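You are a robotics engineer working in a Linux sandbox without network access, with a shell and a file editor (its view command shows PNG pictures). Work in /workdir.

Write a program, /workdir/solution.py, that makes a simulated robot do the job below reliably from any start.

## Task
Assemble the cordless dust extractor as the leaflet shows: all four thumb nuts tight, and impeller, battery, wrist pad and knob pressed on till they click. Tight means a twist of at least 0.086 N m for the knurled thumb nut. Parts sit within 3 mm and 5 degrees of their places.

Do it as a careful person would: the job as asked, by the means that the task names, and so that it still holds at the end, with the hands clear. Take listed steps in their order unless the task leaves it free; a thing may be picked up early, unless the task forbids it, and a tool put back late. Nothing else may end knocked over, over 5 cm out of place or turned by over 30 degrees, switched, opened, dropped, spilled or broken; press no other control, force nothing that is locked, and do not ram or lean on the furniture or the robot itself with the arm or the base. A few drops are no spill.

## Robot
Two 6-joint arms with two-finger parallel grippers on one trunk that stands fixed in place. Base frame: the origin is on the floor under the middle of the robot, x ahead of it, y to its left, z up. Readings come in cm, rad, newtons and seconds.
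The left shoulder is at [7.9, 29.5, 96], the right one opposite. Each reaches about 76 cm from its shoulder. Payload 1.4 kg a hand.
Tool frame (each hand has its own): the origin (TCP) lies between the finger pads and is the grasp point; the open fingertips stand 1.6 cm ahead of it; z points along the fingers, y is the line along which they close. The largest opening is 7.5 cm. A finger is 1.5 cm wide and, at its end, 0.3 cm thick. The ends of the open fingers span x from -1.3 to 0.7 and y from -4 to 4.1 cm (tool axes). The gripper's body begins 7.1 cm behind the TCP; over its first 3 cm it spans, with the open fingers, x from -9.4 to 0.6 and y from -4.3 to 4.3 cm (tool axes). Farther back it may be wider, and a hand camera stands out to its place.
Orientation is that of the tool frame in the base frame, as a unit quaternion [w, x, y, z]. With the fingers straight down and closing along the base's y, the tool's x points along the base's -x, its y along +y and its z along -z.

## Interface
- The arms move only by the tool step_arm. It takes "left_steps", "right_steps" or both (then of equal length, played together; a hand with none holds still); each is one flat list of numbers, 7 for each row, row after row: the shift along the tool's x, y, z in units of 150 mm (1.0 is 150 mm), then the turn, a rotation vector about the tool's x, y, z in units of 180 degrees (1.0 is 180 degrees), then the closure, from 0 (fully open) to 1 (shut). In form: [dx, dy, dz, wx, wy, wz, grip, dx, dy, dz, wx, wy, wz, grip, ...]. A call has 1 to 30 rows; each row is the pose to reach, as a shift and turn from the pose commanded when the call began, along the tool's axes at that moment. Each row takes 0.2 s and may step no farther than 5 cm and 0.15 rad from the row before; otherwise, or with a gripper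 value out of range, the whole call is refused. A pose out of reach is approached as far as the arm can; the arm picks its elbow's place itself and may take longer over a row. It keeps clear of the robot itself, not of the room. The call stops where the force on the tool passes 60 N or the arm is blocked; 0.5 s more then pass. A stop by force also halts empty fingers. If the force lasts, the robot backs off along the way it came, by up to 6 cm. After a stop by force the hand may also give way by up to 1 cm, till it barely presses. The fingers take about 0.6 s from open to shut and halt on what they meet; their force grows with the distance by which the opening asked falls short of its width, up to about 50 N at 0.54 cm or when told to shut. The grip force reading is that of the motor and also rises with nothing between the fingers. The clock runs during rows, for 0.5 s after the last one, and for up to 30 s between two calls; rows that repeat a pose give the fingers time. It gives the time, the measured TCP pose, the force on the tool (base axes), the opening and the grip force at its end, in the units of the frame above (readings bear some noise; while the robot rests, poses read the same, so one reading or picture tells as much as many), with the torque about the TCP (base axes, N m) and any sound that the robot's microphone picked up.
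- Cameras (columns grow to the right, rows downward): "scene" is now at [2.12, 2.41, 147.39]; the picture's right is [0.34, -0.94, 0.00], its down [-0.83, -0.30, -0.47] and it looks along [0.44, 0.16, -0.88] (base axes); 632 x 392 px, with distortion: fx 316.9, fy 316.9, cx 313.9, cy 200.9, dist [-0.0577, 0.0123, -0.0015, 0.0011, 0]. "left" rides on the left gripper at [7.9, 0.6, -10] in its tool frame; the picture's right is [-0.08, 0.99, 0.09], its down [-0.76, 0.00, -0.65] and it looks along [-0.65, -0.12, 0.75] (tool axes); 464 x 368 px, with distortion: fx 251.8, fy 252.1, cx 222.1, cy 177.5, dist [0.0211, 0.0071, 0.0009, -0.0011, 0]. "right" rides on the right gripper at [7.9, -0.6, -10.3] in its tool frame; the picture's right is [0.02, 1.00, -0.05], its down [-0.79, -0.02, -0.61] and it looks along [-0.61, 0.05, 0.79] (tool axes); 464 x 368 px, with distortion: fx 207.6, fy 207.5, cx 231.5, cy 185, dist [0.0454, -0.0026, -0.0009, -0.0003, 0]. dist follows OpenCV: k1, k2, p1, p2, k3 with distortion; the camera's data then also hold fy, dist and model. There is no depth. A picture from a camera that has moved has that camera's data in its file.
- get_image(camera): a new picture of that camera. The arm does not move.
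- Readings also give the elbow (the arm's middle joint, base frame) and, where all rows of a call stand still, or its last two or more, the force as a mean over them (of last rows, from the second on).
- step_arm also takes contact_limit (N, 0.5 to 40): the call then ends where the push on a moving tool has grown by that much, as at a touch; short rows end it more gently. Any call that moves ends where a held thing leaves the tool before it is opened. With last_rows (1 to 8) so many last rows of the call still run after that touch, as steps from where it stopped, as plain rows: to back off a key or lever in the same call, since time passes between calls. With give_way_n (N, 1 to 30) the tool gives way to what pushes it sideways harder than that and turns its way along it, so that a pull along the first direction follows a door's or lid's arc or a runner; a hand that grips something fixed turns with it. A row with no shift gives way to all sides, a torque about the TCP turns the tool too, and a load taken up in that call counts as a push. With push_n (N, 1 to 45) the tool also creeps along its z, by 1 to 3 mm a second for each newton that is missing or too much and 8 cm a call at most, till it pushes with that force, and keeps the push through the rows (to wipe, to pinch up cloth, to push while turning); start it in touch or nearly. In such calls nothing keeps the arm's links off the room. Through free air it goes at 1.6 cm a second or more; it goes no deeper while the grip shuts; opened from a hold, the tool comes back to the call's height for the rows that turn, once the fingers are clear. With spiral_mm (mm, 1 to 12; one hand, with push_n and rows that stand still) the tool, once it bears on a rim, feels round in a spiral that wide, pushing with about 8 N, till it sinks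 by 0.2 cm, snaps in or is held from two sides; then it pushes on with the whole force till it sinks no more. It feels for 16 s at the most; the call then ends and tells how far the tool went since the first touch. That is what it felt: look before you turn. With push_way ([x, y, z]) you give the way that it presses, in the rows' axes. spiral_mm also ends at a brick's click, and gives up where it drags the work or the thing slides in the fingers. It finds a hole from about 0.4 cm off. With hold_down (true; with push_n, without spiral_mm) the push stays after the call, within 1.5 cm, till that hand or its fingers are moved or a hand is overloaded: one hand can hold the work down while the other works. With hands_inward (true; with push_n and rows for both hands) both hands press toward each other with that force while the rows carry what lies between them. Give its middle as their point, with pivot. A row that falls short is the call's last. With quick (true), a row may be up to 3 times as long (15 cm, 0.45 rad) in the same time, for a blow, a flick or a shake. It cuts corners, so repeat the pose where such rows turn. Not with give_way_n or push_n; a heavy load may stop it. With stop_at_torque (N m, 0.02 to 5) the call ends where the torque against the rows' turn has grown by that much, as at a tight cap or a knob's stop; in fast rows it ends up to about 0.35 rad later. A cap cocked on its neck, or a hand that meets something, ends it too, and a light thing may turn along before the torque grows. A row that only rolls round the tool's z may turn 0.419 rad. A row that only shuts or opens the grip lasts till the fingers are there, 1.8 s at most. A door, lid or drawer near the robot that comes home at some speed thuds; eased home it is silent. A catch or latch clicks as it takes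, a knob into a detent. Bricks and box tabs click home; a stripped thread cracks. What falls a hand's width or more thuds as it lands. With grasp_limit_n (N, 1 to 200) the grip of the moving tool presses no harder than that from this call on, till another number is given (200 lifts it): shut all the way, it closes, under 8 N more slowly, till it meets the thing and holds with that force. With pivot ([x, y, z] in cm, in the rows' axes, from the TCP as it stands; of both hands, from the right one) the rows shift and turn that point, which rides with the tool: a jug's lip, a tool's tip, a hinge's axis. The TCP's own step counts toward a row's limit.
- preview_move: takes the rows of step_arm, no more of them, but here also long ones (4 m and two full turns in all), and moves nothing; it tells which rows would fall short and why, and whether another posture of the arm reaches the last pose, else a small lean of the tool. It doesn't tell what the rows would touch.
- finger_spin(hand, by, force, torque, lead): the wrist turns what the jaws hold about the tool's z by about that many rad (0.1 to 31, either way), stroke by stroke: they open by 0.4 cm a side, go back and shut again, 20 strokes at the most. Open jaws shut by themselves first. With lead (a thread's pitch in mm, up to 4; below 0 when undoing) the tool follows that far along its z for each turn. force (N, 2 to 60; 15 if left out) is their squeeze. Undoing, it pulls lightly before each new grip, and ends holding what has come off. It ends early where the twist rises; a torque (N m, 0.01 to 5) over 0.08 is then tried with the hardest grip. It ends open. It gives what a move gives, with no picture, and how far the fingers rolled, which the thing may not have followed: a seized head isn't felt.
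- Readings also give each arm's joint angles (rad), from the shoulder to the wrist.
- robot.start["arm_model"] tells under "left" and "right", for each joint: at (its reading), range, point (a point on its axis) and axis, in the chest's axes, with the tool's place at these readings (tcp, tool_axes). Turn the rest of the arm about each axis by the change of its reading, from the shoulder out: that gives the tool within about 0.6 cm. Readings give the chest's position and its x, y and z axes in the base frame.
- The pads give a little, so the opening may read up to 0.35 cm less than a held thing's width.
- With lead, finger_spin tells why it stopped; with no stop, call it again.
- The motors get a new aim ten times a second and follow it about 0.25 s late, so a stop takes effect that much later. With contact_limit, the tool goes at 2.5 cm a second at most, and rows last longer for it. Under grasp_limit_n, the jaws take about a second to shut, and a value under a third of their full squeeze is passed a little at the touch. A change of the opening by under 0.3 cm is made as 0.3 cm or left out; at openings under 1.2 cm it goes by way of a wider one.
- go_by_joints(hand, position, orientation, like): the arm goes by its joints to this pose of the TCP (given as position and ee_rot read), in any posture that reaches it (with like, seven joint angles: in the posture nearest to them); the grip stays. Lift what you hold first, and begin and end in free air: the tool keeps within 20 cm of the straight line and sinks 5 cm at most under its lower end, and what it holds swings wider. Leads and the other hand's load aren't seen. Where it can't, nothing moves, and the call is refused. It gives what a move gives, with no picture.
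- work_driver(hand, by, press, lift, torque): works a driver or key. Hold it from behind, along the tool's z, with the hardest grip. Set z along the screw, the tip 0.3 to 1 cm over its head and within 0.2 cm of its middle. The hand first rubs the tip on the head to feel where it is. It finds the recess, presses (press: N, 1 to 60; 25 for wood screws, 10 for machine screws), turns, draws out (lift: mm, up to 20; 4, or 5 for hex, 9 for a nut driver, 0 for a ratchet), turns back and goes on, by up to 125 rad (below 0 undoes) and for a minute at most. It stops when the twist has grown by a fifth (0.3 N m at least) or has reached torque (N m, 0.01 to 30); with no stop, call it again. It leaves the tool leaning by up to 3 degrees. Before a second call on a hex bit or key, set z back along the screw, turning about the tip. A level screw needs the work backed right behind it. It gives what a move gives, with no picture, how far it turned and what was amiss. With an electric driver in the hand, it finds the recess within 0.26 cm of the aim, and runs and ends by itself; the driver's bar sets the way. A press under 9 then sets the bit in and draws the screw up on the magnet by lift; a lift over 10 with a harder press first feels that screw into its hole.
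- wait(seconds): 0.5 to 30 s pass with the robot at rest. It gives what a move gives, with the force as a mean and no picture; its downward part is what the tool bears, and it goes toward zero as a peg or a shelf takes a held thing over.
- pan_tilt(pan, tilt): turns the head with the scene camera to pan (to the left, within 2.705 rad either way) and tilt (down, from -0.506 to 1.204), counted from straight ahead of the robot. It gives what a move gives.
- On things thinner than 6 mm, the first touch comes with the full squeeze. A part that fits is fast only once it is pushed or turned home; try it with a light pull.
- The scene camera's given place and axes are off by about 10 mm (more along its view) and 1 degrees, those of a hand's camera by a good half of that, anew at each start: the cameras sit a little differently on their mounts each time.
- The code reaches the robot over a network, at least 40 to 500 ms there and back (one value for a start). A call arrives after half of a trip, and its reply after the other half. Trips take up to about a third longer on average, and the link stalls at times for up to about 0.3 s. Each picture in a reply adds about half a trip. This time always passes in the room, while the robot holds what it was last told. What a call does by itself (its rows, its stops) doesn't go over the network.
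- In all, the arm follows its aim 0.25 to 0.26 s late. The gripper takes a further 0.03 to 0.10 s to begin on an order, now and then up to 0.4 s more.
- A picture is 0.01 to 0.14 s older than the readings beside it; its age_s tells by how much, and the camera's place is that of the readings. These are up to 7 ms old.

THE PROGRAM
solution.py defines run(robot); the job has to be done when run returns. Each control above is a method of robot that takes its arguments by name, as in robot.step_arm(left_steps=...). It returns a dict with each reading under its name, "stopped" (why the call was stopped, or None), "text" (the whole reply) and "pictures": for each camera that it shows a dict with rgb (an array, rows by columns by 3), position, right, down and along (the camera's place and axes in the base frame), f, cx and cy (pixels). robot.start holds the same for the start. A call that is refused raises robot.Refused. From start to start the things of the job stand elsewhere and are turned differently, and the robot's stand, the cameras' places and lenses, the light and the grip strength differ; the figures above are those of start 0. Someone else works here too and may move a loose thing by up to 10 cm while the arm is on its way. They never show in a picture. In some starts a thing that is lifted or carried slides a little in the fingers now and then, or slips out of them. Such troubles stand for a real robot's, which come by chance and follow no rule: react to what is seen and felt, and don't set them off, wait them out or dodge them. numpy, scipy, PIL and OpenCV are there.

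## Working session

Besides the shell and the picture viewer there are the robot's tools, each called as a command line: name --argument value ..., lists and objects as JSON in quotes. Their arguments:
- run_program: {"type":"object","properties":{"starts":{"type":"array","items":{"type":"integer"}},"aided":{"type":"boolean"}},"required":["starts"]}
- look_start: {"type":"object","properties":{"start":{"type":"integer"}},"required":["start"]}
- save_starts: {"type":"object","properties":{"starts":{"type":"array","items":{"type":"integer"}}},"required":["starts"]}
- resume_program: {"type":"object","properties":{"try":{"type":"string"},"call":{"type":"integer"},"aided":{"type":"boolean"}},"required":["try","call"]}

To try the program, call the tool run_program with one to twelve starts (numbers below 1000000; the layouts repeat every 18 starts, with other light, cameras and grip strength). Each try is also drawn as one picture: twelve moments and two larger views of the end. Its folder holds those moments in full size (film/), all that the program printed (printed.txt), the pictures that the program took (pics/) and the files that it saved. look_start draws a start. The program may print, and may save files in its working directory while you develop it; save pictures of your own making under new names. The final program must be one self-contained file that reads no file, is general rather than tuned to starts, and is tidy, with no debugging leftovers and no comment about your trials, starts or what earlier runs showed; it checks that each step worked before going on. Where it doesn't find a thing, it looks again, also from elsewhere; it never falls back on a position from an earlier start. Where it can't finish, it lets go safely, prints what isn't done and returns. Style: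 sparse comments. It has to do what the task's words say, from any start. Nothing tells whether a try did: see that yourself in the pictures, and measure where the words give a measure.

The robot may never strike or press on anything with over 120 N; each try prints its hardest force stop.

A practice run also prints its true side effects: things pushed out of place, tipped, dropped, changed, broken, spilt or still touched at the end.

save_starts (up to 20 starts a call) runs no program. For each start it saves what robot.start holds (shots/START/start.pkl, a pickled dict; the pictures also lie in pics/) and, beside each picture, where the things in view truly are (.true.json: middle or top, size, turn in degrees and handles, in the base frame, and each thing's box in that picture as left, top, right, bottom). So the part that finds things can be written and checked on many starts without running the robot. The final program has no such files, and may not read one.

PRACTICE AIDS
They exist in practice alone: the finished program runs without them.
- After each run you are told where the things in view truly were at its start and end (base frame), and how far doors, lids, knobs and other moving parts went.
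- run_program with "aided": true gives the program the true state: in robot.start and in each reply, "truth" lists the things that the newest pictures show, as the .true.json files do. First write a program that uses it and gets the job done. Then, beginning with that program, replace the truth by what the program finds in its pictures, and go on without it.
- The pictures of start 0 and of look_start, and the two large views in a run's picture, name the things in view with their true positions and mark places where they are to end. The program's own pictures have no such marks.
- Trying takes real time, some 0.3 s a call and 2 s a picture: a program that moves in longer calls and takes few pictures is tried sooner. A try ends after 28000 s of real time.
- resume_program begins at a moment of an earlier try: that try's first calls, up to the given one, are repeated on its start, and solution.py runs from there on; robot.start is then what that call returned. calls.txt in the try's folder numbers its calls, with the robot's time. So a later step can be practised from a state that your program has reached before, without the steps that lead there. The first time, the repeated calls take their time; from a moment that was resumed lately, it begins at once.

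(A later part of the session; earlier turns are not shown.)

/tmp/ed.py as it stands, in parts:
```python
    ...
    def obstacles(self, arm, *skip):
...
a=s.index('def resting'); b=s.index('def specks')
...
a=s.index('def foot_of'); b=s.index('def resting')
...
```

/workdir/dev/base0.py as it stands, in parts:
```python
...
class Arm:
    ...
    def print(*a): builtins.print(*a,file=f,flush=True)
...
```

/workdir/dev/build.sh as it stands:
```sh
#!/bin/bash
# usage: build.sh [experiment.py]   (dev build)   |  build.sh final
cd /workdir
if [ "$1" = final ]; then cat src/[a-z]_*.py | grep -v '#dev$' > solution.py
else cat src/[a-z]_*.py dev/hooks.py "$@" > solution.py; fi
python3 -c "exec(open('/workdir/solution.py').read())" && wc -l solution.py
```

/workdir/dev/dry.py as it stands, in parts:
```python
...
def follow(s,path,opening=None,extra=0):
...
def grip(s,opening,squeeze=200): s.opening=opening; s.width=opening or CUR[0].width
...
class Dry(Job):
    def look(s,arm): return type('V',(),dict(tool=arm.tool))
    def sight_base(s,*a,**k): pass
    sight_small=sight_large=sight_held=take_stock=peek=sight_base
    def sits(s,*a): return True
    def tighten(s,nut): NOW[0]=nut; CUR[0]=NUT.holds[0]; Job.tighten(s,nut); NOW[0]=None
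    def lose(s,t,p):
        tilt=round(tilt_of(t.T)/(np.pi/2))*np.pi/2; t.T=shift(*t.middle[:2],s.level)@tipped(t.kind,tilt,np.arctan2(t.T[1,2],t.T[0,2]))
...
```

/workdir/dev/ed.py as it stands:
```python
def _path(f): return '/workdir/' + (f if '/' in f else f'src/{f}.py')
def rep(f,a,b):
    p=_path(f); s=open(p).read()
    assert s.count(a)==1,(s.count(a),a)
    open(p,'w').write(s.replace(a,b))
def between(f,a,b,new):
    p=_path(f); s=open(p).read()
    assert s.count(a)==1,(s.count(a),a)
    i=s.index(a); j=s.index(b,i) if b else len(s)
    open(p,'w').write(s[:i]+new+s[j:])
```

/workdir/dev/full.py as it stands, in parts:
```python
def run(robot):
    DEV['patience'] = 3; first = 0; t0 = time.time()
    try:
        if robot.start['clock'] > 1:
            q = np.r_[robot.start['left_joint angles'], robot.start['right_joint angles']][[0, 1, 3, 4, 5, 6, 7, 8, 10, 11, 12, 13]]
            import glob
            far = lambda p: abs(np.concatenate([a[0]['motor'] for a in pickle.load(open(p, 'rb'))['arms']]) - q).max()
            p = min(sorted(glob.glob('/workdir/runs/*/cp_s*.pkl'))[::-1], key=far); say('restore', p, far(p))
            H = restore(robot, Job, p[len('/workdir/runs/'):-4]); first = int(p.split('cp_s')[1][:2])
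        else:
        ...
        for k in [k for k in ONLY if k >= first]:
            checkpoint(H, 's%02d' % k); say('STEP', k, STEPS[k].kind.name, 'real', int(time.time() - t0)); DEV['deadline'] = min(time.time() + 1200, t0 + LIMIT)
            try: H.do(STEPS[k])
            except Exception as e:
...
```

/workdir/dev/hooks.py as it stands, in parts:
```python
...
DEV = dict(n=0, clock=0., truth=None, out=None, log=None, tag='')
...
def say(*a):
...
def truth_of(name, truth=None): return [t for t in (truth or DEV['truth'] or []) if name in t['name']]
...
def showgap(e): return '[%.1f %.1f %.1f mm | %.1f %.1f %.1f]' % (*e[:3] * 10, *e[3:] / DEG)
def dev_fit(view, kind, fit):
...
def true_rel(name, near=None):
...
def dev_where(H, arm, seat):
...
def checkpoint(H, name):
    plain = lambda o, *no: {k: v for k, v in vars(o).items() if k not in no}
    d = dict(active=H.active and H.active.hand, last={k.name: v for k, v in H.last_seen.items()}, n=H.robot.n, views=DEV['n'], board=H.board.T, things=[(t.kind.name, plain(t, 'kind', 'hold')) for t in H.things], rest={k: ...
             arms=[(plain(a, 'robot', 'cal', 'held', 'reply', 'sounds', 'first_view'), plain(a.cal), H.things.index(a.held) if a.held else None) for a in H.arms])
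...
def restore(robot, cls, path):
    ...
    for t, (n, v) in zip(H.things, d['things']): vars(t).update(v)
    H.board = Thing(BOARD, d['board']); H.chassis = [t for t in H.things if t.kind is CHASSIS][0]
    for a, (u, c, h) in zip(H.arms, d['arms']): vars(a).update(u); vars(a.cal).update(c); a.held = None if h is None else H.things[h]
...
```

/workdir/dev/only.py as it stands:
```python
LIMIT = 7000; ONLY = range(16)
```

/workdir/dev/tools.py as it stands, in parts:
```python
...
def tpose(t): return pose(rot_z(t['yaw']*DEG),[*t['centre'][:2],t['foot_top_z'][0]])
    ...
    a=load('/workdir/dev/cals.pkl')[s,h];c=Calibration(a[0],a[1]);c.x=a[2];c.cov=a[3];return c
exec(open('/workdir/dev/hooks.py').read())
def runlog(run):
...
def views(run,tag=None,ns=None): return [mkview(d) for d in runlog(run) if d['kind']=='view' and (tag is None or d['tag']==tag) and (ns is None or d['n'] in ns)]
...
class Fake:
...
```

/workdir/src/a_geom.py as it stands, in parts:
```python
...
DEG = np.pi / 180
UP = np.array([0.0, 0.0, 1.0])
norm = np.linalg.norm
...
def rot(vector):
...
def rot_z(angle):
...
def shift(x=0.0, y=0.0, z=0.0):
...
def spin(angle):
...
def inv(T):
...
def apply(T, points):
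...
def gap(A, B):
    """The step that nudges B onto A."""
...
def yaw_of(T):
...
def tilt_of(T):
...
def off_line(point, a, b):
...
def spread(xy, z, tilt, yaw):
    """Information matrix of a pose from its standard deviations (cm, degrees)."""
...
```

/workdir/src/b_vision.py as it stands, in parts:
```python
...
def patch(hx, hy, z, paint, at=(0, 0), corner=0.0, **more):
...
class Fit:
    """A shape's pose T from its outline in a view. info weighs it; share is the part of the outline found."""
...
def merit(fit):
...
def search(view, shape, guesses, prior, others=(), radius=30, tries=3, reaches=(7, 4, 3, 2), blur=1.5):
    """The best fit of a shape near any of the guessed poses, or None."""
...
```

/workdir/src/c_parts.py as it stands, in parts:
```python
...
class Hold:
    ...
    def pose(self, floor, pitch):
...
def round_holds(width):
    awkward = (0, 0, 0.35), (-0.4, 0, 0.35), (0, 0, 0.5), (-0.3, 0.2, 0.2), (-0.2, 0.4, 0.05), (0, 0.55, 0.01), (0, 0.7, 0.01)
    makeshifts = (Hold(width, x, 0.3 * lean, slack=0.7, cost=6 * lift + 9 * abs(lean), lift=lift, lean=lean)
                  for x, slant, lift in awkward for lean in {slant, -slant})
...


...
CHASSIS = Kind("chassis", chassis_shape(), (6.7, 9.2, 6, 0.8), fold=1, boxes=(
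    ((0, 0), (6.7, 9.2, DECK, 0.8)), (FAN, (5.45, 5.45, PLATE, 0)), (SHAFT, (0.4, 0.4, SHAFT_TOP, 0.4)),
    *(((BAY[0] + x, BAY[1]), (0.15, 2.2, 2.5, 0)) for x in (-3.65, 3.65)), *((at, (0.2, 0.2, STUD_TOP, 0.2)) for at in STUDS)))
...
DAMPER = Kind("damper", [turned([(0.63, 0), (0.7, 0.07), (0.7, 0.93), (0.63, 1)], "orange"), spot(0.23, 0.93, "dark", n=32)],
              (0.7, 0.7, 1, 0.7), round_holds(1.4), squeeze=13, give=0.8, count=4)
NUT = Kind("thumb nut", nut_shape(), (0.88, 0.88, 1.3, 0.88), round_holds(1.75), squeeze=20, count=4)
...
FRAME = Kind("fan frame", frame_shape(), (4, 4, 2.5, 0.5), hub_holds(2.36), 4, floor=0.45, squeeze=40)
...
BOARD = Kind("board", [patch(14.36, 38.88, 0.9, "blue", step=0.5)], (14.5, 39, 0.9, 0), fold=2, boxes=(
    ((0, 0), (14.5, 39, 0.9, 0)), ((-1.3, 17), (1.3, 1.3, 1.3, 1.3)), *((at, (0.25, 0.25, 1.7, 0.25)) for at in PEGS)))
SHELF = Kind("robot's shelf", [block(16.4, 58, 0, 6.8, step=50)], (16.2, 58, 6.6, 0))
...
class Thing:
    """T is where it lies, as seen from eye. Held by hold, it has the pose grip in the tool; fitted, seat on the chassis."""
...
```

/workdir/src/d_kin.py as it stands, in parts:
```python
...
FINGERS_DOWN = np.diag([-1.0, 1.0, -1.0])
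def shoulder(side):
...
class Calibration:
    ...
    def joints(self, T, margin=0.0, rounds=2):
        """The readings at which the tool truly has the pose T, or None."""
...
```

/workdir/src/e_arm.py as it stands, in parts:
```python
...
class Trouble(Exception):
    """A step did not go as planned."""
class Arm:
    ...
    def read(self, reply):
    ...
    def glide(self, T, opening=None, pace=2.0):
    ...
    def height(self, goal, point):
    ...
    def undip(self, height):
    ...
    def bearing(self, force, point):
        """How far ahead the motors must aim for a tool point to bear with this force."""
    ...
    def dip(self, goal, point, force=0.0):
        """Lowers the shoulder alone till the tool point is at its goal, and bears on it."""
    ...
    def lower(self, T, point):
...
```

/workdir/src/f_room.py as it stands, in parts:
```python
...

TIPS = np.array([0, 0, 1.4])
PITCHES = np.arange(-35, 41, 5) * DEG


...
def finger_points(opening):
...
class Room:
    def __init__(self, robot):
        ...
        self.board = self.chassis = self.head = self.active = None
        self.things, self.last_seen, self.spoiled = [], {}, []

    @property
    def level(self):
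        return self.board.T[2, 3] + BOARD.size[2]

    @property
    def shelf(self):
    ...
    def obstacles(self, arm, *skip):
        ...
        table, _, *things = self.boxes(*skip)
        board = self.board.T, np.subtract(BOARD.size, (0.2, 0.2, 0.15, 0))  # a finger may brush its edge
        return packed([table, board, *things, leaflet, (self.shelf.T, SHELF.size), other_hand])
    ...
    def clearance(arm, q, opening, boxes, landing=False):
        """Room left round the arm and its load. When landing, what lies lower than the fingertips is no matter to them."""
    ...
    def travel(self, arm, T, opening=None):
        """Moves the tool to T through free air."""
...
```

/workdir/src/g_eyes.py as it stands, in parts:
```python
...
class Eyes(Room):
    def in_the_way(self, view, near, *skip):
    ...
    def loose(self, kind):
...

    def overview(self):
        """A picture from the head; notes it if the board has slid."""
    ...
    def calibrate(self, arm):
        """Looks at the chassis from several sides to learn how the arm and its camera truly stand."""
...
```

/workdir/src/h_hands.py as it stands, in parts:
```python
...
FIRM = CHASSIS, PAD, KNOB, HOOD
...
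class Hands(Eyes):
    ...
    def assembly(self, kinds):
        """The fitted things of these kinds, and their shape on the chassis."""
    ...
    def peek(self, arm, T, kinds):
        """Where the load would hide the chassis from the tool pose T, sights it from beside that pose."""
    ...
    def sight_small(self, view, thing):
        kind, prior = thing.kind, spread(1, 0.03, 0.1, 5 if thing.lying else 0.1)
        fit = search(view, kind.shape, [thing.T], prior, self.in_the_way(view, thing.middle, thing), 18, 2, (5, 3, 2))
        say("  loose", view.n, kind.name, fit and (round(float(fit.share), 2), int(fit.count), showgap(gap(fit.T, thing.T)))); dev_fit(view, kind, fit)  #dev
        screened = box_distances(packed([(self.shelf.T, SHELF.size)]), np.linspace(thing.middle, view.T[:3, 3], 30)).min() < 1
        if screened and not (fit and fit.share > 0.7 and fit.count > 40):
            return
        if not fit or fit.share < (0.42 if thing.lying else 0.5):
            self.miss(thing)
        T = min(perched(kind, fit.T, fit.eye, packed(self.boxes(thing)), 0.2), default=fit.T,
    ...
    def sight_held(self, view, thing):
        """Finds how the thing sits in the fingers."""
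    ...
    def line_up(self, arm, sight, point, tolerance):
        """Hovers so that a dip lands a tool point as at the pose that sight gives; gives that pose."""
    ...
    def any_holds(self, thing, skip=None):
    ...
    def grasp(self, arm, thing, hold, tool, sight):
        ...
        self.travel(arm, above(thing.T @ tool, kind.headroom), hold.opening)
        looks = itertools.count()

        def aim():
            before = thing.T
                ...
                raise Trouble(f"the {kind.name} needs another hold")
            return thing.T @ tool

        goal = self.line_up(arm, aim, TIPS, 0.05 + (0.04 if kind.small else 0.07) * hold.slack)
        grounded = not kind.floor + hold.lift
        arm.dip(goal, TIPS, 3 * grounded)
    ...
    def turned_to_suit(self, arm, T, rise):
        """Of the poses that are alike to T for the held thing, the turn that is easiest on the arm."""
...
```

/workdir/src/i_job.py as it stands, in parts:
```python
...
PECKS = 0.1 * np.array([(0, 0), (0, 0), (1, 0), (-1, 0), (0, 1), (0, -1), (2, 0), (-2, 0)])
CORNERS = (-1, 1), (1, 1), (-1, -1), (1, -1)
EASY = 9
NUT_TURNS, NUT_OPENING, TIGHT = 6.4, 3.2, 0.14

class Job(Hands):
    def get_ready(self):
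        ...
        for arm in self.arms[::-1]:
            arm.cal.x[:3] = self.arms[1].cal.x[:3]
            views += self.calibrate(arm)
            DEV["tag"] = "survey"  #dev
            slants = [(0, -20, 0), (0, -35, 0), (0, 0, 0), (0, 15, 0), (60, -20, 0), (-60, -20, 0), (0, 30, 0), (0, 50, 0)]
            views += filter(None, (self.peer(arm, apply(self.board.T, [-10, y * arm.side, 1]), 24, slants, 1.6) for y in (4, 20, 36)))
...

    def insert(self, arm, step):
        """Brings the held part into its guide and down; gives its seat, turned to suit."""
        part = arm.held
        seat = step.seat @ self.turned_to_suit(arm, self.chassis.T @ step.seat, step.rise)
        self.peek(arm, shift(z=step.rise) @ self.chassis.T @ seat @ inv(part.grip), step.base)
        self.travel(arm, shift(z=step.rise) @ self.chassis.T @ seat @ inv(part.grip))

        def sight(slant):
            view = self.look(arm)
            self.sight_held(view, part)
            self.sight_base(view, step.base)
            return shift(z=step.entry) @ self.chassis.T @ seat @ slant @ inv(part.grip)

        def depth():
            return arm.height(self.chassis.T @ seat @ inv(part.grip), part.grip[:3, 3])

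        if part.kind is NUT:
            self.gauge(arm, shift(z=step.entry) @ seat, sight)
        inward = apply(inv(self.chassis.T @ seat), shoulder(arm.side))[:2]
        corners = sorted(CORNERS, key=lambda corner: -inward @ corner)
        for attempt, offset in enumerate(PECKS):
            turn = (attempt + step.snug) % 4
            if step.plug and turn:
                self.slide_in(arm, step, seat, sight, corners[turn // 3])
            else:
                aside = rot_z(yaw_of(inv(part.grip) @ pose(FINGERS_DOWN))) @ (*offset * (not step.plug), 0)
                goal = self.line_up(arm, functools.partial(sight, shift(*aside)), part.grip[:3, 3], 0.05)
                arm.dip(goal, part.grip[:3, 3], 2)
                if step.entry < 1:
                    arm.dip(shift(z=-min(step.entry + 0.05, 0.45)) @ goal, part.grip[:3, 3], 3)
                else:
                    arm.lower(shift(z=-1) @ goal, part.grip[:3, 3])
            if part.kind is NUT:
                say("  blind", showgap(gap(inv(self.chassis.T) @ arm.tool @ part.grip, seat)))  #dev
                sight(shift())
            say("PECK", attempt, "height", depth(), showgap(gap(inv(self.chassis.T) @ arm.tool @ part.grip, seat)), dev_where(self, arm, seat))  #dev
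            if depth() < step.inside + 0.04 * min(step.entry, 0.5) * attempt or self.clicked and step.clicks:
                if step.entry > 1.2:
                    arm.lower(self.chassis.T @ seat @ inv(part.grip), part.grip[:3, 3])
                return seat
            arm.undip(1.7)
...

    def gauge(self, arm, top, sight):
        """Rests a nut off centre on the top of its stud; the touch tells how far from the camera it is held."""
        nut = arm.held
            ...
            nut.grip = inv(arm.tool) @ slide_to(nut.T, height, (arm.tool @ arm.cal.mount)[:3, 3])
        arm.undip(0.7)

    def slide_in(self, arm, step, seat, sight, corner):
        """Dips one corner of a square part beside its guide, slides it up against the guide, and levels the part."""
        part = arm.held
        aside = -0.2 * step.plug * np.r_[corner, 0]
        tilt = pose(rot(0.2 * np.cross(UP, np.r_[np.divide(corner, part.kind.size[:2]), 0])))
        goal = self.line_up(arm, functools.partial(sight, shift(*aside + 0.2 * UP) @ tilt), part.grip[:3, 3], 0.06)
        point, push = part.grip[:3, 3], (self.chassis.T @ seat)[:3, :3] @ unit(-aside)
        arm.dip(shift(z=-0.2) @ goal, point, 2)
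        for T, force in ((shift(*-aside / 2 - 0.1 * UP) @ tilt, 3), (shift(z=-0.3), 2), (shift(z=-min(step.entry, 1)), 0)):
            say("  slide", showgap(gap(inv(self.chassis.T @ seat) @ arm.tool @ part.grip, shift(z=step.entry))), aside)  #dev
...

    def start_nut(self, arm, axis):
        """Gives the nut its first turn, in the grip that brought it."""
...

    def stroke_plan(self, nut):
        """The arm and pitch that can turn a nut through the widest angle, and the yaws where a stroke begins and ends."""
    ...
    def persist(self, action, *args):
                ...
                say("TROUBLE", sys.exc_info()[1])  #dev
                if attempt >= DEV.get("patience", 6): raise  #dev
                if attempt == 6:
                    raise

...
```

```bash
cd /workdir; W=150 dev/lg 033_start86 2140 2183 'slide|PECK|line_up|held|base'; dev/rp 033_start86 2154 2162; grep -h -B4 "PECK 0" runs/033_start{72,85,88}/out.txt | grep -A1 slide | cut -c1-130 | sed 's/ mm//g; s/  */ /g' | head -30
```

```text
2144.0 held 204 wrist pad 0.82 162 [1.8 0.1 -2.7 | 0.4 1.0 0.8]
2144.0 base 204 0.85 122 [-0.7 1.8 0 | -0.1 -0.1 -0.2]
2144.0 line_up [6.1 10.5 0 | 6.1 -7.4 0.9] height 2.53 elbow 1.61
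2148.8 held 205 wrist pad 0.79 156 [0.1 -0.1 -0.2 | 0 0 0.1]
2148.8 base 205 0.92 96 [1.0 1.2 0.3 | -0.1 0 0.3]
2148.8 line_up [0.5 1.2 0 | 0.1 0.1 0.3] height 0.7 elbow 1.79
2151.3 held 206 wrist pad 0.8 159 [0.0 -0.1 0 | 0.2 0 -0.1]
2151.3 base 206 0.87 101 [0.3 0 0.4 | -0.1 0 0.2]
2151.3 line_up [0.3 -0.1 0 | -0.1 0.4 0.4] height 0.75 elbow 1.79
2153.8 slide [-1.3 1.6 4.2 | -5.1 -3.1 -0.4] [-0.2 0.2 0. ]
2155.6 slide [2.8 -5.0 5.3 | -5.1 -3.2 0.0] [-0.2 0.2 0. ]
2159.6 slide [2.5 -4.7 1.4 | -0.9 -0.6 -0.1] [-0.2 0.2 0. ]
2161.7 PECK 0 height 1.1 [-2.5 3.7 11.0 | 0.9 0.6 0.0] TRUE(-3.0 4.2 11.0 y-179 t1)
2163.9 held 208 wrist pad 0.82 160 [0.4 -0.1 -0.4 | 0.1 1.2 0.1]
2163.9 base 208 0.7 88 [-0.6 0.7 0.2 | -0.1 0 0.1]
2163.9 line_up [-4.5 -2.1 0 | 3.6 -4.0 0.2] height 1.26 elbow 1.63
2171.8 held 209 wrist pad 0.82 161 [-0.1 0.1 0.1 | -0.1 0 -0.1]
2171.8 base 209 0.87 104 [0.2 0 0.4 | -0.1 0 -0.2]
2171.8 line_up [0.2 -0.3 0 | -0.3 0.2 -0.4] height 0.76 elbow 1.81
2174.3 slide [-1.0 1.4 4.6 | -4.9 -3.3 0.4] [-0.2 0.2 0. ]
2176.1 slide [2.6 -4.7 5.4 | -5.4 -3.1 0.0] [-0.2 0.2 0. ]
2180.0 slide [1.9 -5.0 1.4 | -0.9 -0.4 -0.1] [-0.2 0.2 0. ]
2182.2 PECK 1 height 1.1 [-1.6 3.7 11.0 | 0.8 0.4 -0.0] TRUE(-3.0 4.2 11.0 y180 t1)
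2155.6 a-m -7 30 -23 -59 -8 -23 F -8 -6 4 w 5.04 29.1 (37.23 3.83 80.04 | 5.1 27.6 y69.7) 
2159.6 a-m -8 32 -20 -17 -12 7 F -6 -5 3 w 5.04 29.7 (37.36 3.90 79.67 | 1.3 25.3 y85.6) 
2161.7 a-m 8 56 37 -17 -11 12 F 2 -1 11 w 5.04 29.7 (37.26 3.90 79.53 | 1.3 25.3 y85.7) 
1843.3 slide [-3.1 3.0 -0.0 | -4.1 -2.5 -0.4] [-0.2 0.2 0. ]
1844.9 slide [-0.5 -1.4 -1.8 | -4.6 -2.6 0.1] [-0.2 0.2 0. ]
1848.3 slide [-0.8 -1.3 -6.2 | -0.5 0.1 -0.0] [-0.2 0.2 0. ]
1849.7 PECK 0 height 0.13 [1.5 -0.3 1.3 | -0.0 -0.3 -0.3] TRUE(-0.5 -0.5 1.0 y179 t0)
--
2106.3 slide [1.1 -1.3 0.0 | -1.7 -1.6 0.1] [ 0.2 -0.2 -0. ]
2107.8 slide [-3.4 2.8 -2.5 | -1.7 -1.6 0.1] [ 0.2 -0.2 -0. ]
2109.8 slide [-1.2 1.6 -6.0 | 0.2 0.1 0.1] [ 0.2 -0.2 -0. ]
2111.0 PECK 0 height -0.14 [1.4 -0.4 -1.4 | -0.0 -0.4 -0.0] TRUE(1.0 -0.5 -1.0 y-90 t0)
--
1914.9 slide [-1.7 2.4 0.5 | -4.6 -2.7 -0.2] [-0.2 0.2 0. ]
1916.3 slide [1.2 -0.9 -3.2 | -4.8 -2.8 -0.0] [-0.2 0.2 0. ]
1919.8 slide [1.3 -1.0 -6.8 | -0.2 -0.4 -0.0] [-0.2 0.2 0. ]
1921.2 PECK 0 height 0.11 [0.2 -0.7 1.1 | -0.0 -0.0 0.1] TRUE(-0.4 0.5 1.0 y-180 t0)
--
2072.9 slide [0.7 2.0 0.7 | 1.7 -1.7 0.1] [ 0.2 0.2 -0. ]
2074.3 slide [-4.7 -4.9 -2.6 | 1.3 -1.4 0.1] [ 0.2 0.2 -0. ]
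2076.2 slide [-2.9 -2.3 -4.4 | -0.6 0.4 0.1] [ 0.2 0.2 -0. ]
2077.6 PECK 0 height -0.07 [1.1 -2.1 -0.7 | -0.3 -0.4 0.1] TRUE(1.2 -1.0 -1.0 y0 t0)
--
1777.1 slide [-2.4 -3.5 -0.6 | 4.1 -2.6 0.6] [-0.2 -0.2 0. ]
1778.7 slide [0.4 0.8 -4.7 | 4.3 -2.6 0.1] [-0.2 -0.2 0. ]
1781.8 slide [-0.1 0.4 -9.1 | 0.3 0.3 -0.1] [-0.2 -0.2 0. ]
1783.2 PECK 0 height 0.04 [-0.1 0.6 0.4 | 0.3 0.2 0.2] TRUE(0.4 -0.3 1.0 y180 t0)
--
1924.7 slide [1.0 2.0 0.7 | 1.9 -1.9 0.2] [ 0.2 0.2 -0. ]
1926.0 slide [-5.1 -3.8 -1.9 | 1.4 -1.3 0.0] [ 0.2 0.2 -0. ]
1928.0 slide [-1.7 -1.2 -4.1 | -0.3 0.2 0.0] [ 0.2 0.2 -0. ]
1929.2 PECK 0 height -0.03 [-0.4 0.7 -0.3 | 0.2 0.0 0.0] TRUE(-0.2 1.2 -1.0 y0 t0)
```

```bash
cd /workdir; cat > /tmp/e.py <<'E'
exec(open('/workdir/dev/ed.py').read())
# shelf
rep('f_room','''    @property
    def shelf(self):
        return Thing(SHELF, shift(*np.mean([arm.cal.x[:3] for arm in self.arms], 0) + 79 * UP))

''','')
rep('f_room','''        self.things, self.last_seen, self.spoiled = [], {}, []
''','''        self.shelf = Thing(SHELF, shift(z=SHELF_HEIGHT))
        self.things, self.last_seen, self.spoiled = [], {}, []
''')
rep('f_room','''TIPS = np.array([0, 0, 1.4])
''','''TIPS = np.array([0, 0, 1.4])
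SHELF_HEIGHT = 79
''')
rep('f_room','(0.2, 0.2, 0.15, 0)','(0.2, 0.2, 0.12, 0)')
rep('g_eyes','''    def overview(self):''','''    def sight_shelf(self, view):
        """Places the robot's own shelf by where its arms stand, and by its edge where that shows against the table."""
        self.shelf.T = shift(*np.mean([arm.cal.x[:3] for arm in self.arms], 0) + SHELF_HEIGHT * UP)
        edge = patch(*SHELF.size[:3], "dark", keep=lambda x, y, z: (x > 0) & (abs(y) < 22), step=0.5)
        fit = Fit(view, [edge], self.shelf.T, spread(1, 0.001, 0.001, 1), (), (6, 4, 2))
        say("  shelf", fit.share, showgap(gap(fit.T, self.shelf.T)))  #dev
        if fit.share > 0.8 and abs(yaw_of(fit.T)) < 2.5 * DEG and abs(gap(fit.T, self.shelf.T)[0]) < 1.6:
            self.shelf.T = fit.T

    def overview(self):''')
rep('i_job','''            views += self.calibrate(arm)
''','''            views += self.calibrate(arm)
            self.sight_shelf(view)
''')
rep('i_job','''            arm.cal.x[:3] = self.arms[1].cal.x[:3]
            views += self.calibrate(arm)
''','''            views += self.calibrate(arm)
            self.arms[0].cal.x[:3] = arm.cal.x[:3]
''')
rep('c_parts','''    awkward = (0, 0, 0.35), (-0.4, 0, 0.35), (0, 0, 0.5), (-0.3, 0.2, 0.2), (-0.2, 0.4, 0.05), (0, 0.55, 0.01), (0, 0.7, 0.01)
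''','''    awkward = ((0, 0, 0.35), (-0.4, 0, 0.35), (0, 0, 0.5), (-0.4, 0, 0.5), (-0.65, 0, 0.45),
               (-0.3, 0.2, 0.2), (-0.2, 0.4, 0.05), (0, 0.55, 0.01), (0, 0.7, 0.01))
''')
rep('h_hands','''        looks = itertools.count()

''','''        # Beside the board the last bit goes straight down, as a dip's arc would meet the board's edge.
        ledge = self.level - 0.1 - apply(thing.T @ tool, finger_points(hold.opening))[:, 2].min()
        ledge, looks = ledge * (ledge > 0.3), itertools.count()

''')
rep('h_hands','''            return thing.T @ tool

        goal = self.line_up(arm, aim, TIPS, 0.05 + (0.04 if kind.small else 0.07) * hold.slack)
''','''            return shift(z=ledge) @ thing.T @ tool

        goal = self.line_up(arm, aim, TIPS, 0.05 + (0.04 if kind.small else 0.07) * hold.slack)
        if ledge:
            arm.dip(goal, TIPS)
            goal = shift(z=-ledge) @ goal
            arm.glide(shift(z=0.1) @ goal, pace=0.25)
            say("  ledge", ledge, showgap(gap(arm.tool, goal)))  #dev
''')
rep('h_hands','''        kind, prior = thing.kind, spread(1, 0.03, 0.1, 5 if thing.lying else 0.1)
        fit = search(view, kind.shape, [thing.T], prior, self.in_the_way(view, thing.middle, thing), 18, 2, (5, 3, 2))
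''','''        kind, prior = thing.kind, spread(1, 0.03, 0.1, 5 if thing.lying else 0.1)

        def fit_near(T):
            return search(view, kind.shape, [T], prior, self.in_the_way(view, thing.middle, thing), 18, 2, (5, 3, 2))

        fit = fit_near(thing.T)
''')
rep('h_hands','''            return
        if not fit or fit.share < (0.42''','''            return
        over = kind is NUT and not thing.lying and fit_near(thing.T @ pose(FINGERS_DOWN, kind.size[2] * UP))
        if over: say("    over", over.share, merit(over) / merit(fit))  #dev
        if fit and over and over.share > 0.6 and merit(over) > (0.92 if tilt_of(over.T) > 1 else 1.1) * merit(fit):
            thing.T = over.T
            raise Trouble("the thumb nut lies the other way up")
        if not fit or fit.share < (0.42''')
between('i_job','    def insert(self, arm, step):','    def gauge(','''    def insert(self, arm, step):
        """Brings the held part into its guide and down; gives its seat, turned to suit."""
        part, gauged = arm.held, None
        seat = step.seat @ self.turned_to_suit(arm, self.chassis.T @ step.seat, step.rise)
        self.peek(arm, shift(z=step.rise) @ self.chassis.T @ seat @ inv(part.grip), step.base)
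        self.travel(arm, shift(z=step.rise) @ self.chassis.T @ seat @ inv(part.grip))

        def sight(slant):
            view = self.look(arm)
            self.sight_held(view, part)
            self.sight_base(view, step.base)
            return shift(z=step.entry) @ self.chassis.T @ seat @ slant @ inv(part.grip)

        def depth():
            return arm.height(self.chassis.T @ seat @ inv(part.grip), part.grip[:3, 3])

        inward = apply(inv(self.chassis.T @ seat), shoulder(arm.side))[:2]
        corners = sorted(CORNERS, key=lambda corner: -inward @ corner)
        for attempt, offset in enumerate(PECKS):
            if part.kind is NUT and (attempt % 3 == 0 or norm(gap(part.grip, gauged)[:3]) > 0.1):
                gauged = self.gauge(arm, shift(z=step.entry) @ seat, sight)
                offset = 0 * offset
            turn = (attempt + step.snug) % 4
            if step.plug and turn:
                self.slide_in(arm, step, seat, sight, np.multiply(corners[turn // 3], 0.33 if attempt else 0.26))
            else:
                aside = rot_z(yaw_of(inv(part.grip) @ pose(FINGERS_DOWN))) @ (*offset * (not step.plug), 0)
                self.peck(arm, step, functools.partial(sight, shift(*aside)))
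            if part.kind is NUT:
                say("  blind", showgap(gap(inv(self.chassis.T) @ arm.tool @ part.grip, seat)))  #dev
                sight(shift())
            say("PECK", attempt, "height", depth(), showgap(gap(inv(self.chassis.T) @ arm.tool @ part.grip, seat)), dev_where(self, arm, seat))  #dev
            if depth() < step.inside + 0.04 * min(step.entry, 0.5) * attempt or self.clicked and step.clicks:
                if step.entry > 1.2:
                    arm.lower(self.chassis.T @ seat @ inv(part.grip), part.grip[:3, 3])
                if part.kind is not NUT or self.start_nut(arm, seat):
                    return seat
            arm.undip(1.7)
        raise Trouble(f"the {part.kind.name} does not go into its place")

    def peck(self, arm, step, sight):
        """Dips the held part onto the mouth of its guide, and a little farther."""
        goal = self.line_up(arm, sight, arm.held.grip[:3, 3], 0.05)
        point = arm.held.grip[:3, 3]
        arm.dip(goal, point, 2)
        if step.entry < 1:
            arm.dip(shift(z=-min(step.entry + 0.05, 0.45)) @ goal, point, 3)
        else:
            arm.lower(shift(z=-1) @ goal, point)

''')
rep('i_job','''        """Rests a nut off centre on the top of its stud; the touch tells how far from the camera it is held."""''',
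'''        """Rests a nut off centre on the top of its stud; the touch tells how far from the camera it is held. Gives its grip."""''')
rep('i_job','''        arm.undip(0.7)
''','''        arm.undip(0.7)
        return nut.grip
''')
rep('i_job','''        aside = -0.2 * step.plug * np.r_[corner, 0]
        tilt = pose(rot(0.2 * np.cross(UP, np.r_[np.divide(corner, part.kind.size[:2]), 0])))
''','''        aside = -step.plug * np.r_[corner, 0]
        tilt = pose(rot(0.2 * np.cross(UP, np.r_[np.sign(corner) / part.kind.size[:2], 0])))
''')
rep('i_job','''shift(*-aside / 2 - 0.1 * UP)''','''shift(*-0.1 * (np.sign(aside) + UP))''')
rep('i_job','''            if part.kind is NUT:
                self.start_nut(arm, (self.chassis.T @ seat)[:3, 3])
''','')
between('i_job','    def start_nut(','    def stroke_plan(','''    def start_nut(self, arm, seat):
        """Gives the nut its first turn, in the grip that brought it; tells whether it then stands a light pull."""
        nut, axis, boxes, path = arm.held, (self.chassis.T @ seat)[:3, 3], self.obstacles(arm), []
        for angle in np.arange(1, 17) * 0.12:
            q = arm.cal.joints(shift(*axis) @ spin(-angle) @ shift(*-axis) @ arm.tool, 0.05)
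            if q is None or self.clearance(arm, q, NUT_OPENING, boxes, True) < 0.2:
                break
            path.append(q)
        if path:
            arm.follow(path + path[-1:], extra=arm.bearing(-2 * UP, TIPS))
        nut.turned, down = 0.12 * len(path), arm.tool
        say("  started", nut.turned, arm.twist, dev_where(self, arm, seat))  #dev
        if nut.turned < 1:
            return True
        arm.undip(0.7)
        view = self.look(arm)
        self.sight_held(view, nut)
        group, shape = self.assembly((*FIRM, FRAME))
        fit = search(view, shape, [self.chassis.T], spread(0.5, 0.3, 1.5, 1.5), self.in_the_way(view, axis, *group), 16)
        say("PULL", view.n, showgap(gap(arm.tool, down)), fit.share, off_line(nut.T[:3, 3], fit.eye, (fit.T @ seat)[:3, 3]), true_rel("nut", seat), [t["tilt"] for t in truth_of("chassis")]); dev_fit(view, CHASSIS, fit)  #dev
        if fit and fit.share > 0.5 and off_line(nut.T[:3, 3], fit.eye, (fit.T @ seat)[:3, 3]) > 0.25:
            return False
        arm.dip(down, TIPS)
        return True

''')
rep('i_job','''                if attempt >= DEV.get("patience", 6): raise  #dev
                if attempt == 6:
''','''                if attempt >= DEV.get("patience", 9): raise  #dev
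                if attempt == RETRIES:
''')
rep('i_job','EASY = 9\n','EASY, RETRIES = 9, 10\n')
s=open('/workdir/dev/hooks.py').read()
s=s.replace("board=H.board.T,","board=H.board.T, shelf=H.shelf.T,").replace("H.board = Thing(BOARD, d['board']);","H.board = Thing(BOARD, d['board']); H.shelf.T = d.get('shelf', shift(*np.mean([a[1]['x'][:3] for a in d['arms']], 0) + 79 * UP));")
open('/workdir/dev/hooks.py','w').write(s)
s=open('/workdir/dev/full.py').read().replace("time.time() + 1200","time.time() + 2600").replace("DEV['patience'] = 3","DEV['patience'] = 5")
open('/workdir/dev/full.py','w').write(s)
E
python3 /tmp/e.py; grep -n "def off_line" -A4 src/*.py; grep -h started runs/03[0-3]_*/out.txt | awk '{print $3}' | sort -n | uniq -c; cat dev/dryall; dev/dryall 4 13
```

```text
src/a_geom.py:82:def off_line(point, a, b):
src/a_geom.py-83-    return norm(np.cross(point - a, unit(b - a)))
src/a_geom.py-84-
src/a_geom.py-85-
src/a_geom.py-86-def from_quaternion(q):
      1 0.36
      1 0.84
      1 0.96
      2 1.08
      4 1.2
      1 1.32
      2 1.56
      2 1.68
      6 1.8
     13 1.92
#!/bin/bash
cd /workdir; export OMP_NUM_THREADS=1 OPENBLAS_NUM_THREADS=1; echo ${@:-$(seq 0 16)} | tr ' ' '\n' | xargs -P2 -n1 python3 dev/dry.py 2>&1 | sort -n
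                                                                            ~~~~~~~~~~~~~~~^^^^^^^^^^^^^^^^^^^^
                                                                            ~~~~~~~~~~~~~~~^^^^^^^^^^^^^^^^^^^^
                               ~~~~~~~~~~~~~~^^^^^^^^^^^
                               ~~~~~~~~~~~~~~^^^^^^^^^^^
            ^^^^^^^^^^^^
            ^^^^^^^^^^^^
         ~~~~^^^^
         ~~~~^^^^
    fit = search(view, shape, [self.chassis.T], spread(0.5, 0.3, 1.5, 1.5), self.in_the_way(view, axis, *group), 16)
    fit = search(view, shape, [self.chassis.T], spread(0.5, 0.3, 1.5, 1.5), self.in_the_way(view, axis, *group), 16)
    if part.kind is not NUT or self.start_nut(arm, seat):
    if part.kind is not NUT or self.start_nut(arm, seat):
    part = self.fit(arm, step)
    part = self.fit(arm, step)
    part = self.persist(self.place, step)
    part = self.persist(self.place, step)
    return [view.fingers, self.shelf.body] + [t.body for t in self.things if t not in skip and norm(t.T[:3, 3] - near) < 20]
    return [view.fingers, self.shelf.body] + [t.body for t in self.things if t not in skip and norm(t.T[:3, 3] - near) < 20]
    return action(*args)
    return action(*args)
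    seat = self.insert(arm, step)
    seat = self.insert(arm, step)
    try: H.do(st)
    try: H.do(st)
  File "/workdir/dev/dry.py", line 55, in <module>
  File "/workdir/dev/dry.py", line 55, in <module>
  File "/workdir/src/g_eyes.py", line 96, in in_the_way
  File "/workdir/src/g_eyes.py", line 96, in in_the_way
  File "/workdir/src/i_job.py", line 164, in insert
  File "/workdir/src/i_job.py", line 164, in insert
  File "/workdir/src/i_job.py", line 276, in fit
  File "/workdir/src/i_job.py", line 276, in fit
  File "/workdir/src/i_job.py", line 297, in place
  File "/workdir/src/i_job.py", line 297, in place
  File "/workdir/src/i_job.py", line 325, in start_nut
  File "/workdir/src/i_job.py", line 325, in start_nut
  File "/workdir/src/i_job.py", line 421, in persist
  File "/workdir/src/i_job.py", line 421, in persist
  File "/workdir/src/i_job.py", line 436, in do
  File "/workdir/src/i_job.py", line 436, in do
AttributeError: type object 'V' has no attribute 'fingers'
AttributeError: type object 'V' has no attribute 'fingers'
Traceback (most recent call last):
Traceback (most recent call last):
```

```bash
cd /workdir; cat > /tmp/e.py <<'E'
exec(open('/workdir/dev/ed.py').read())
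rep('i_job','''        nut.turned, down = 0.12 * len(path), arm.tool
        say("  started", nut.turned, arm.twist, dev_where(self, arm, seat))  #dev
        if nut.turned < 1:
            return True
        arm.undip(0.7)
''','''        nut.turned = 0.12 * len(path)
        say("  started", nut.turned, arm.twist, dev_where(self, arm, seat))  #dev
        return nut.turned < 0.5 or self.stands_pull(arm, seat)

    def stands_pull(self, arm, seat):
        nut, down = arm.held, arm.tool
        arm.undip(0.7)
''')
rep('i_job','self.in_the_way(view, axis, *group), 16)','self.in_the_way(view, nut.middle, *group), 16)')
s=open('/workdir/dev/dry.py').read().replace("    def sits(s,*a): return True\n","    def sits(s,*a): return True\n    stands_pull=sits\n")
open('/workdir/dev/dry.py','w').write(s)
s=open('/workdir/dev/dryall').read().replace("| sort -n","| sort -n | tail -18")
open('/workdir/dev/dryall','w').write(s)
E
python3 /tmp/e.py; dev/dryall 4 13 0 14; cat > /tmp/a.py <<'E'
exec(open('/workdir/dev/tools.py').read())
for run in sorted(glob.glob('/workdir/runs/033_*')):
    name=run.split('/')[-1]; H=restore(Fake(),Job,name+'/cp_s00'); v=views(name,ns=[0])[0]
    C=tpose(truth_of('chassis',v.truth)[0]); W=H.chassis.T@inv(C); H.sight_shelf(v)
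    print(name,apply(W,(16.2,0,85.6))[0]-apply(H.shelf.T,(16.2,0,6.6))[0])
H=restore(Fake(),Job,'033_start76/cp_s03'); H.sight_shelf(views('033_start76',ns=[0])[0]); t=H.loose(DAMPER)[0]
for (arm,p,h),(s,tool) in sorted(H.any_holds(t).items(),key=lambda i:i[1][0])[:8]: print(arm.hand,round(p/DEG),h.x,h.lift,h.lean,round(s,1),round(yaw_of(t.T@tool@pose(FINGERS_DOWN))/DEG))
E
python3 /tmp/a.py
```

```text
0 (46 7 y-92) 36s drag(46 y-92) L15|L20|R20|L25|L25|L20|R30 tL10:2.4|R30 tL20:2.2|L35 tL20:2.4|standup(8) R40* >down L20 tL14:2.4|L5|R33|R30|L11|R30 e0.78|R30
4 (34 5 y89) 113s L5|s7 L20|s17 L25**^ >down L14|L20***^ >down R16|L10|L10|L15 tL10:2.4|R20 tR10:2.4|R10 tR10:2.4|R10 tR14:2.4|L0|R5|R25**^ >down L25|L10|R15|R15
13 (34 13 y-83) 86s L5|L15|L10|s10 L20 >down L14|L10|L10|L10 tL10:2.4|L15 tL10:2.4|L15 tL10:2.4|standup(16) L35***^ >down standup(33) L40* >down standup(10) L40* >down L5 tL10:2.4|L11|R25|R25|L10|L10|R25
14 (44 3 y-85) 45s drag(44 y-85) L15|L20|R20|L20|L20|L20|L20 tL10:2.4|R25 tR20:2.0|R30 tL14:2.4|standup(28) L5* >down standup(8) L40* >down L20 tL14:2.4|L20|R25|knob -|L15|R25|R25
  shelf 0.55 [2.7 -0.0 0.0 mm | 0.0 0.0 -0.3]
033_start72 -0.022707582174842145
  shelf 1.0 [-2.3 -0.0 -0.0 mm | -0.0 -0.0 0.6]
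033_start76 -0.01883144065896758
  shelf 0.05 [2.4 0.0 0.0 mm | -0.0 0.0 0.6]
033_start78 -0.4270825578677968
  shelf 1.0 [6.2 0.0 0.0 mm | -0.0 0.0 0.3]
033_start81 -0.048940425850300784
  shelf 0.28 [-6.9 -0.0 -0.0 mm | -0.0 -0.0 0.1]
033_start82 -0.3290551768035037
  shelf 0.95 [4.1 0.0 0.0 mm | -0.0 0.0 0.4]
033_start85 -0.03512155801456984
  shelf 0.35 [11.0 -0.1 0.0 mm | 0.0 0.0 -0.8]
033_start86 1.3322029297723965
  shelf 0.11 [1.7 0.0 0.0 mm | -0.0 0.0 0.8]
033_start88 -0.1754055806790511
  shelf 1.0 [-2.3 -0.0 -0.0 mm | -0.0 -0.0 0.6]
left -20 0 0.5 0 6.5 45
left -20 -0.4 0.5 0 6.5 45
left -25 -0.4 0.5 0 7.1 15
left -25 0 0.5 0 7.1 15
left -25 -0.65 0.45 0 8.4 15
left -30 -0.65 0.45 0 8.9 15
left -20 -0.65 0.45 0 10.6 45
left -30 -0.4 0.5 0 14.0 15
```

```bash
cd /workdir; cat > /tmp/e.py <<'E'
exec(open('/workdir/dev/ed.py').read())
rep('c_parts','cost=6 * lift + 9 * abs(lean), lift','cost=6 * lift + 9 * abs(lean) + abs(x + 0.3), lift')
E
python3 /tmp/e.py; echo 'DEV["loose nuts"] = 1; LIMIT = 6000; ONLY = range(12)' > dev/only.py; dev/build.sh dev/full.py dev/only.py
```

```text
2448 solution.py
```

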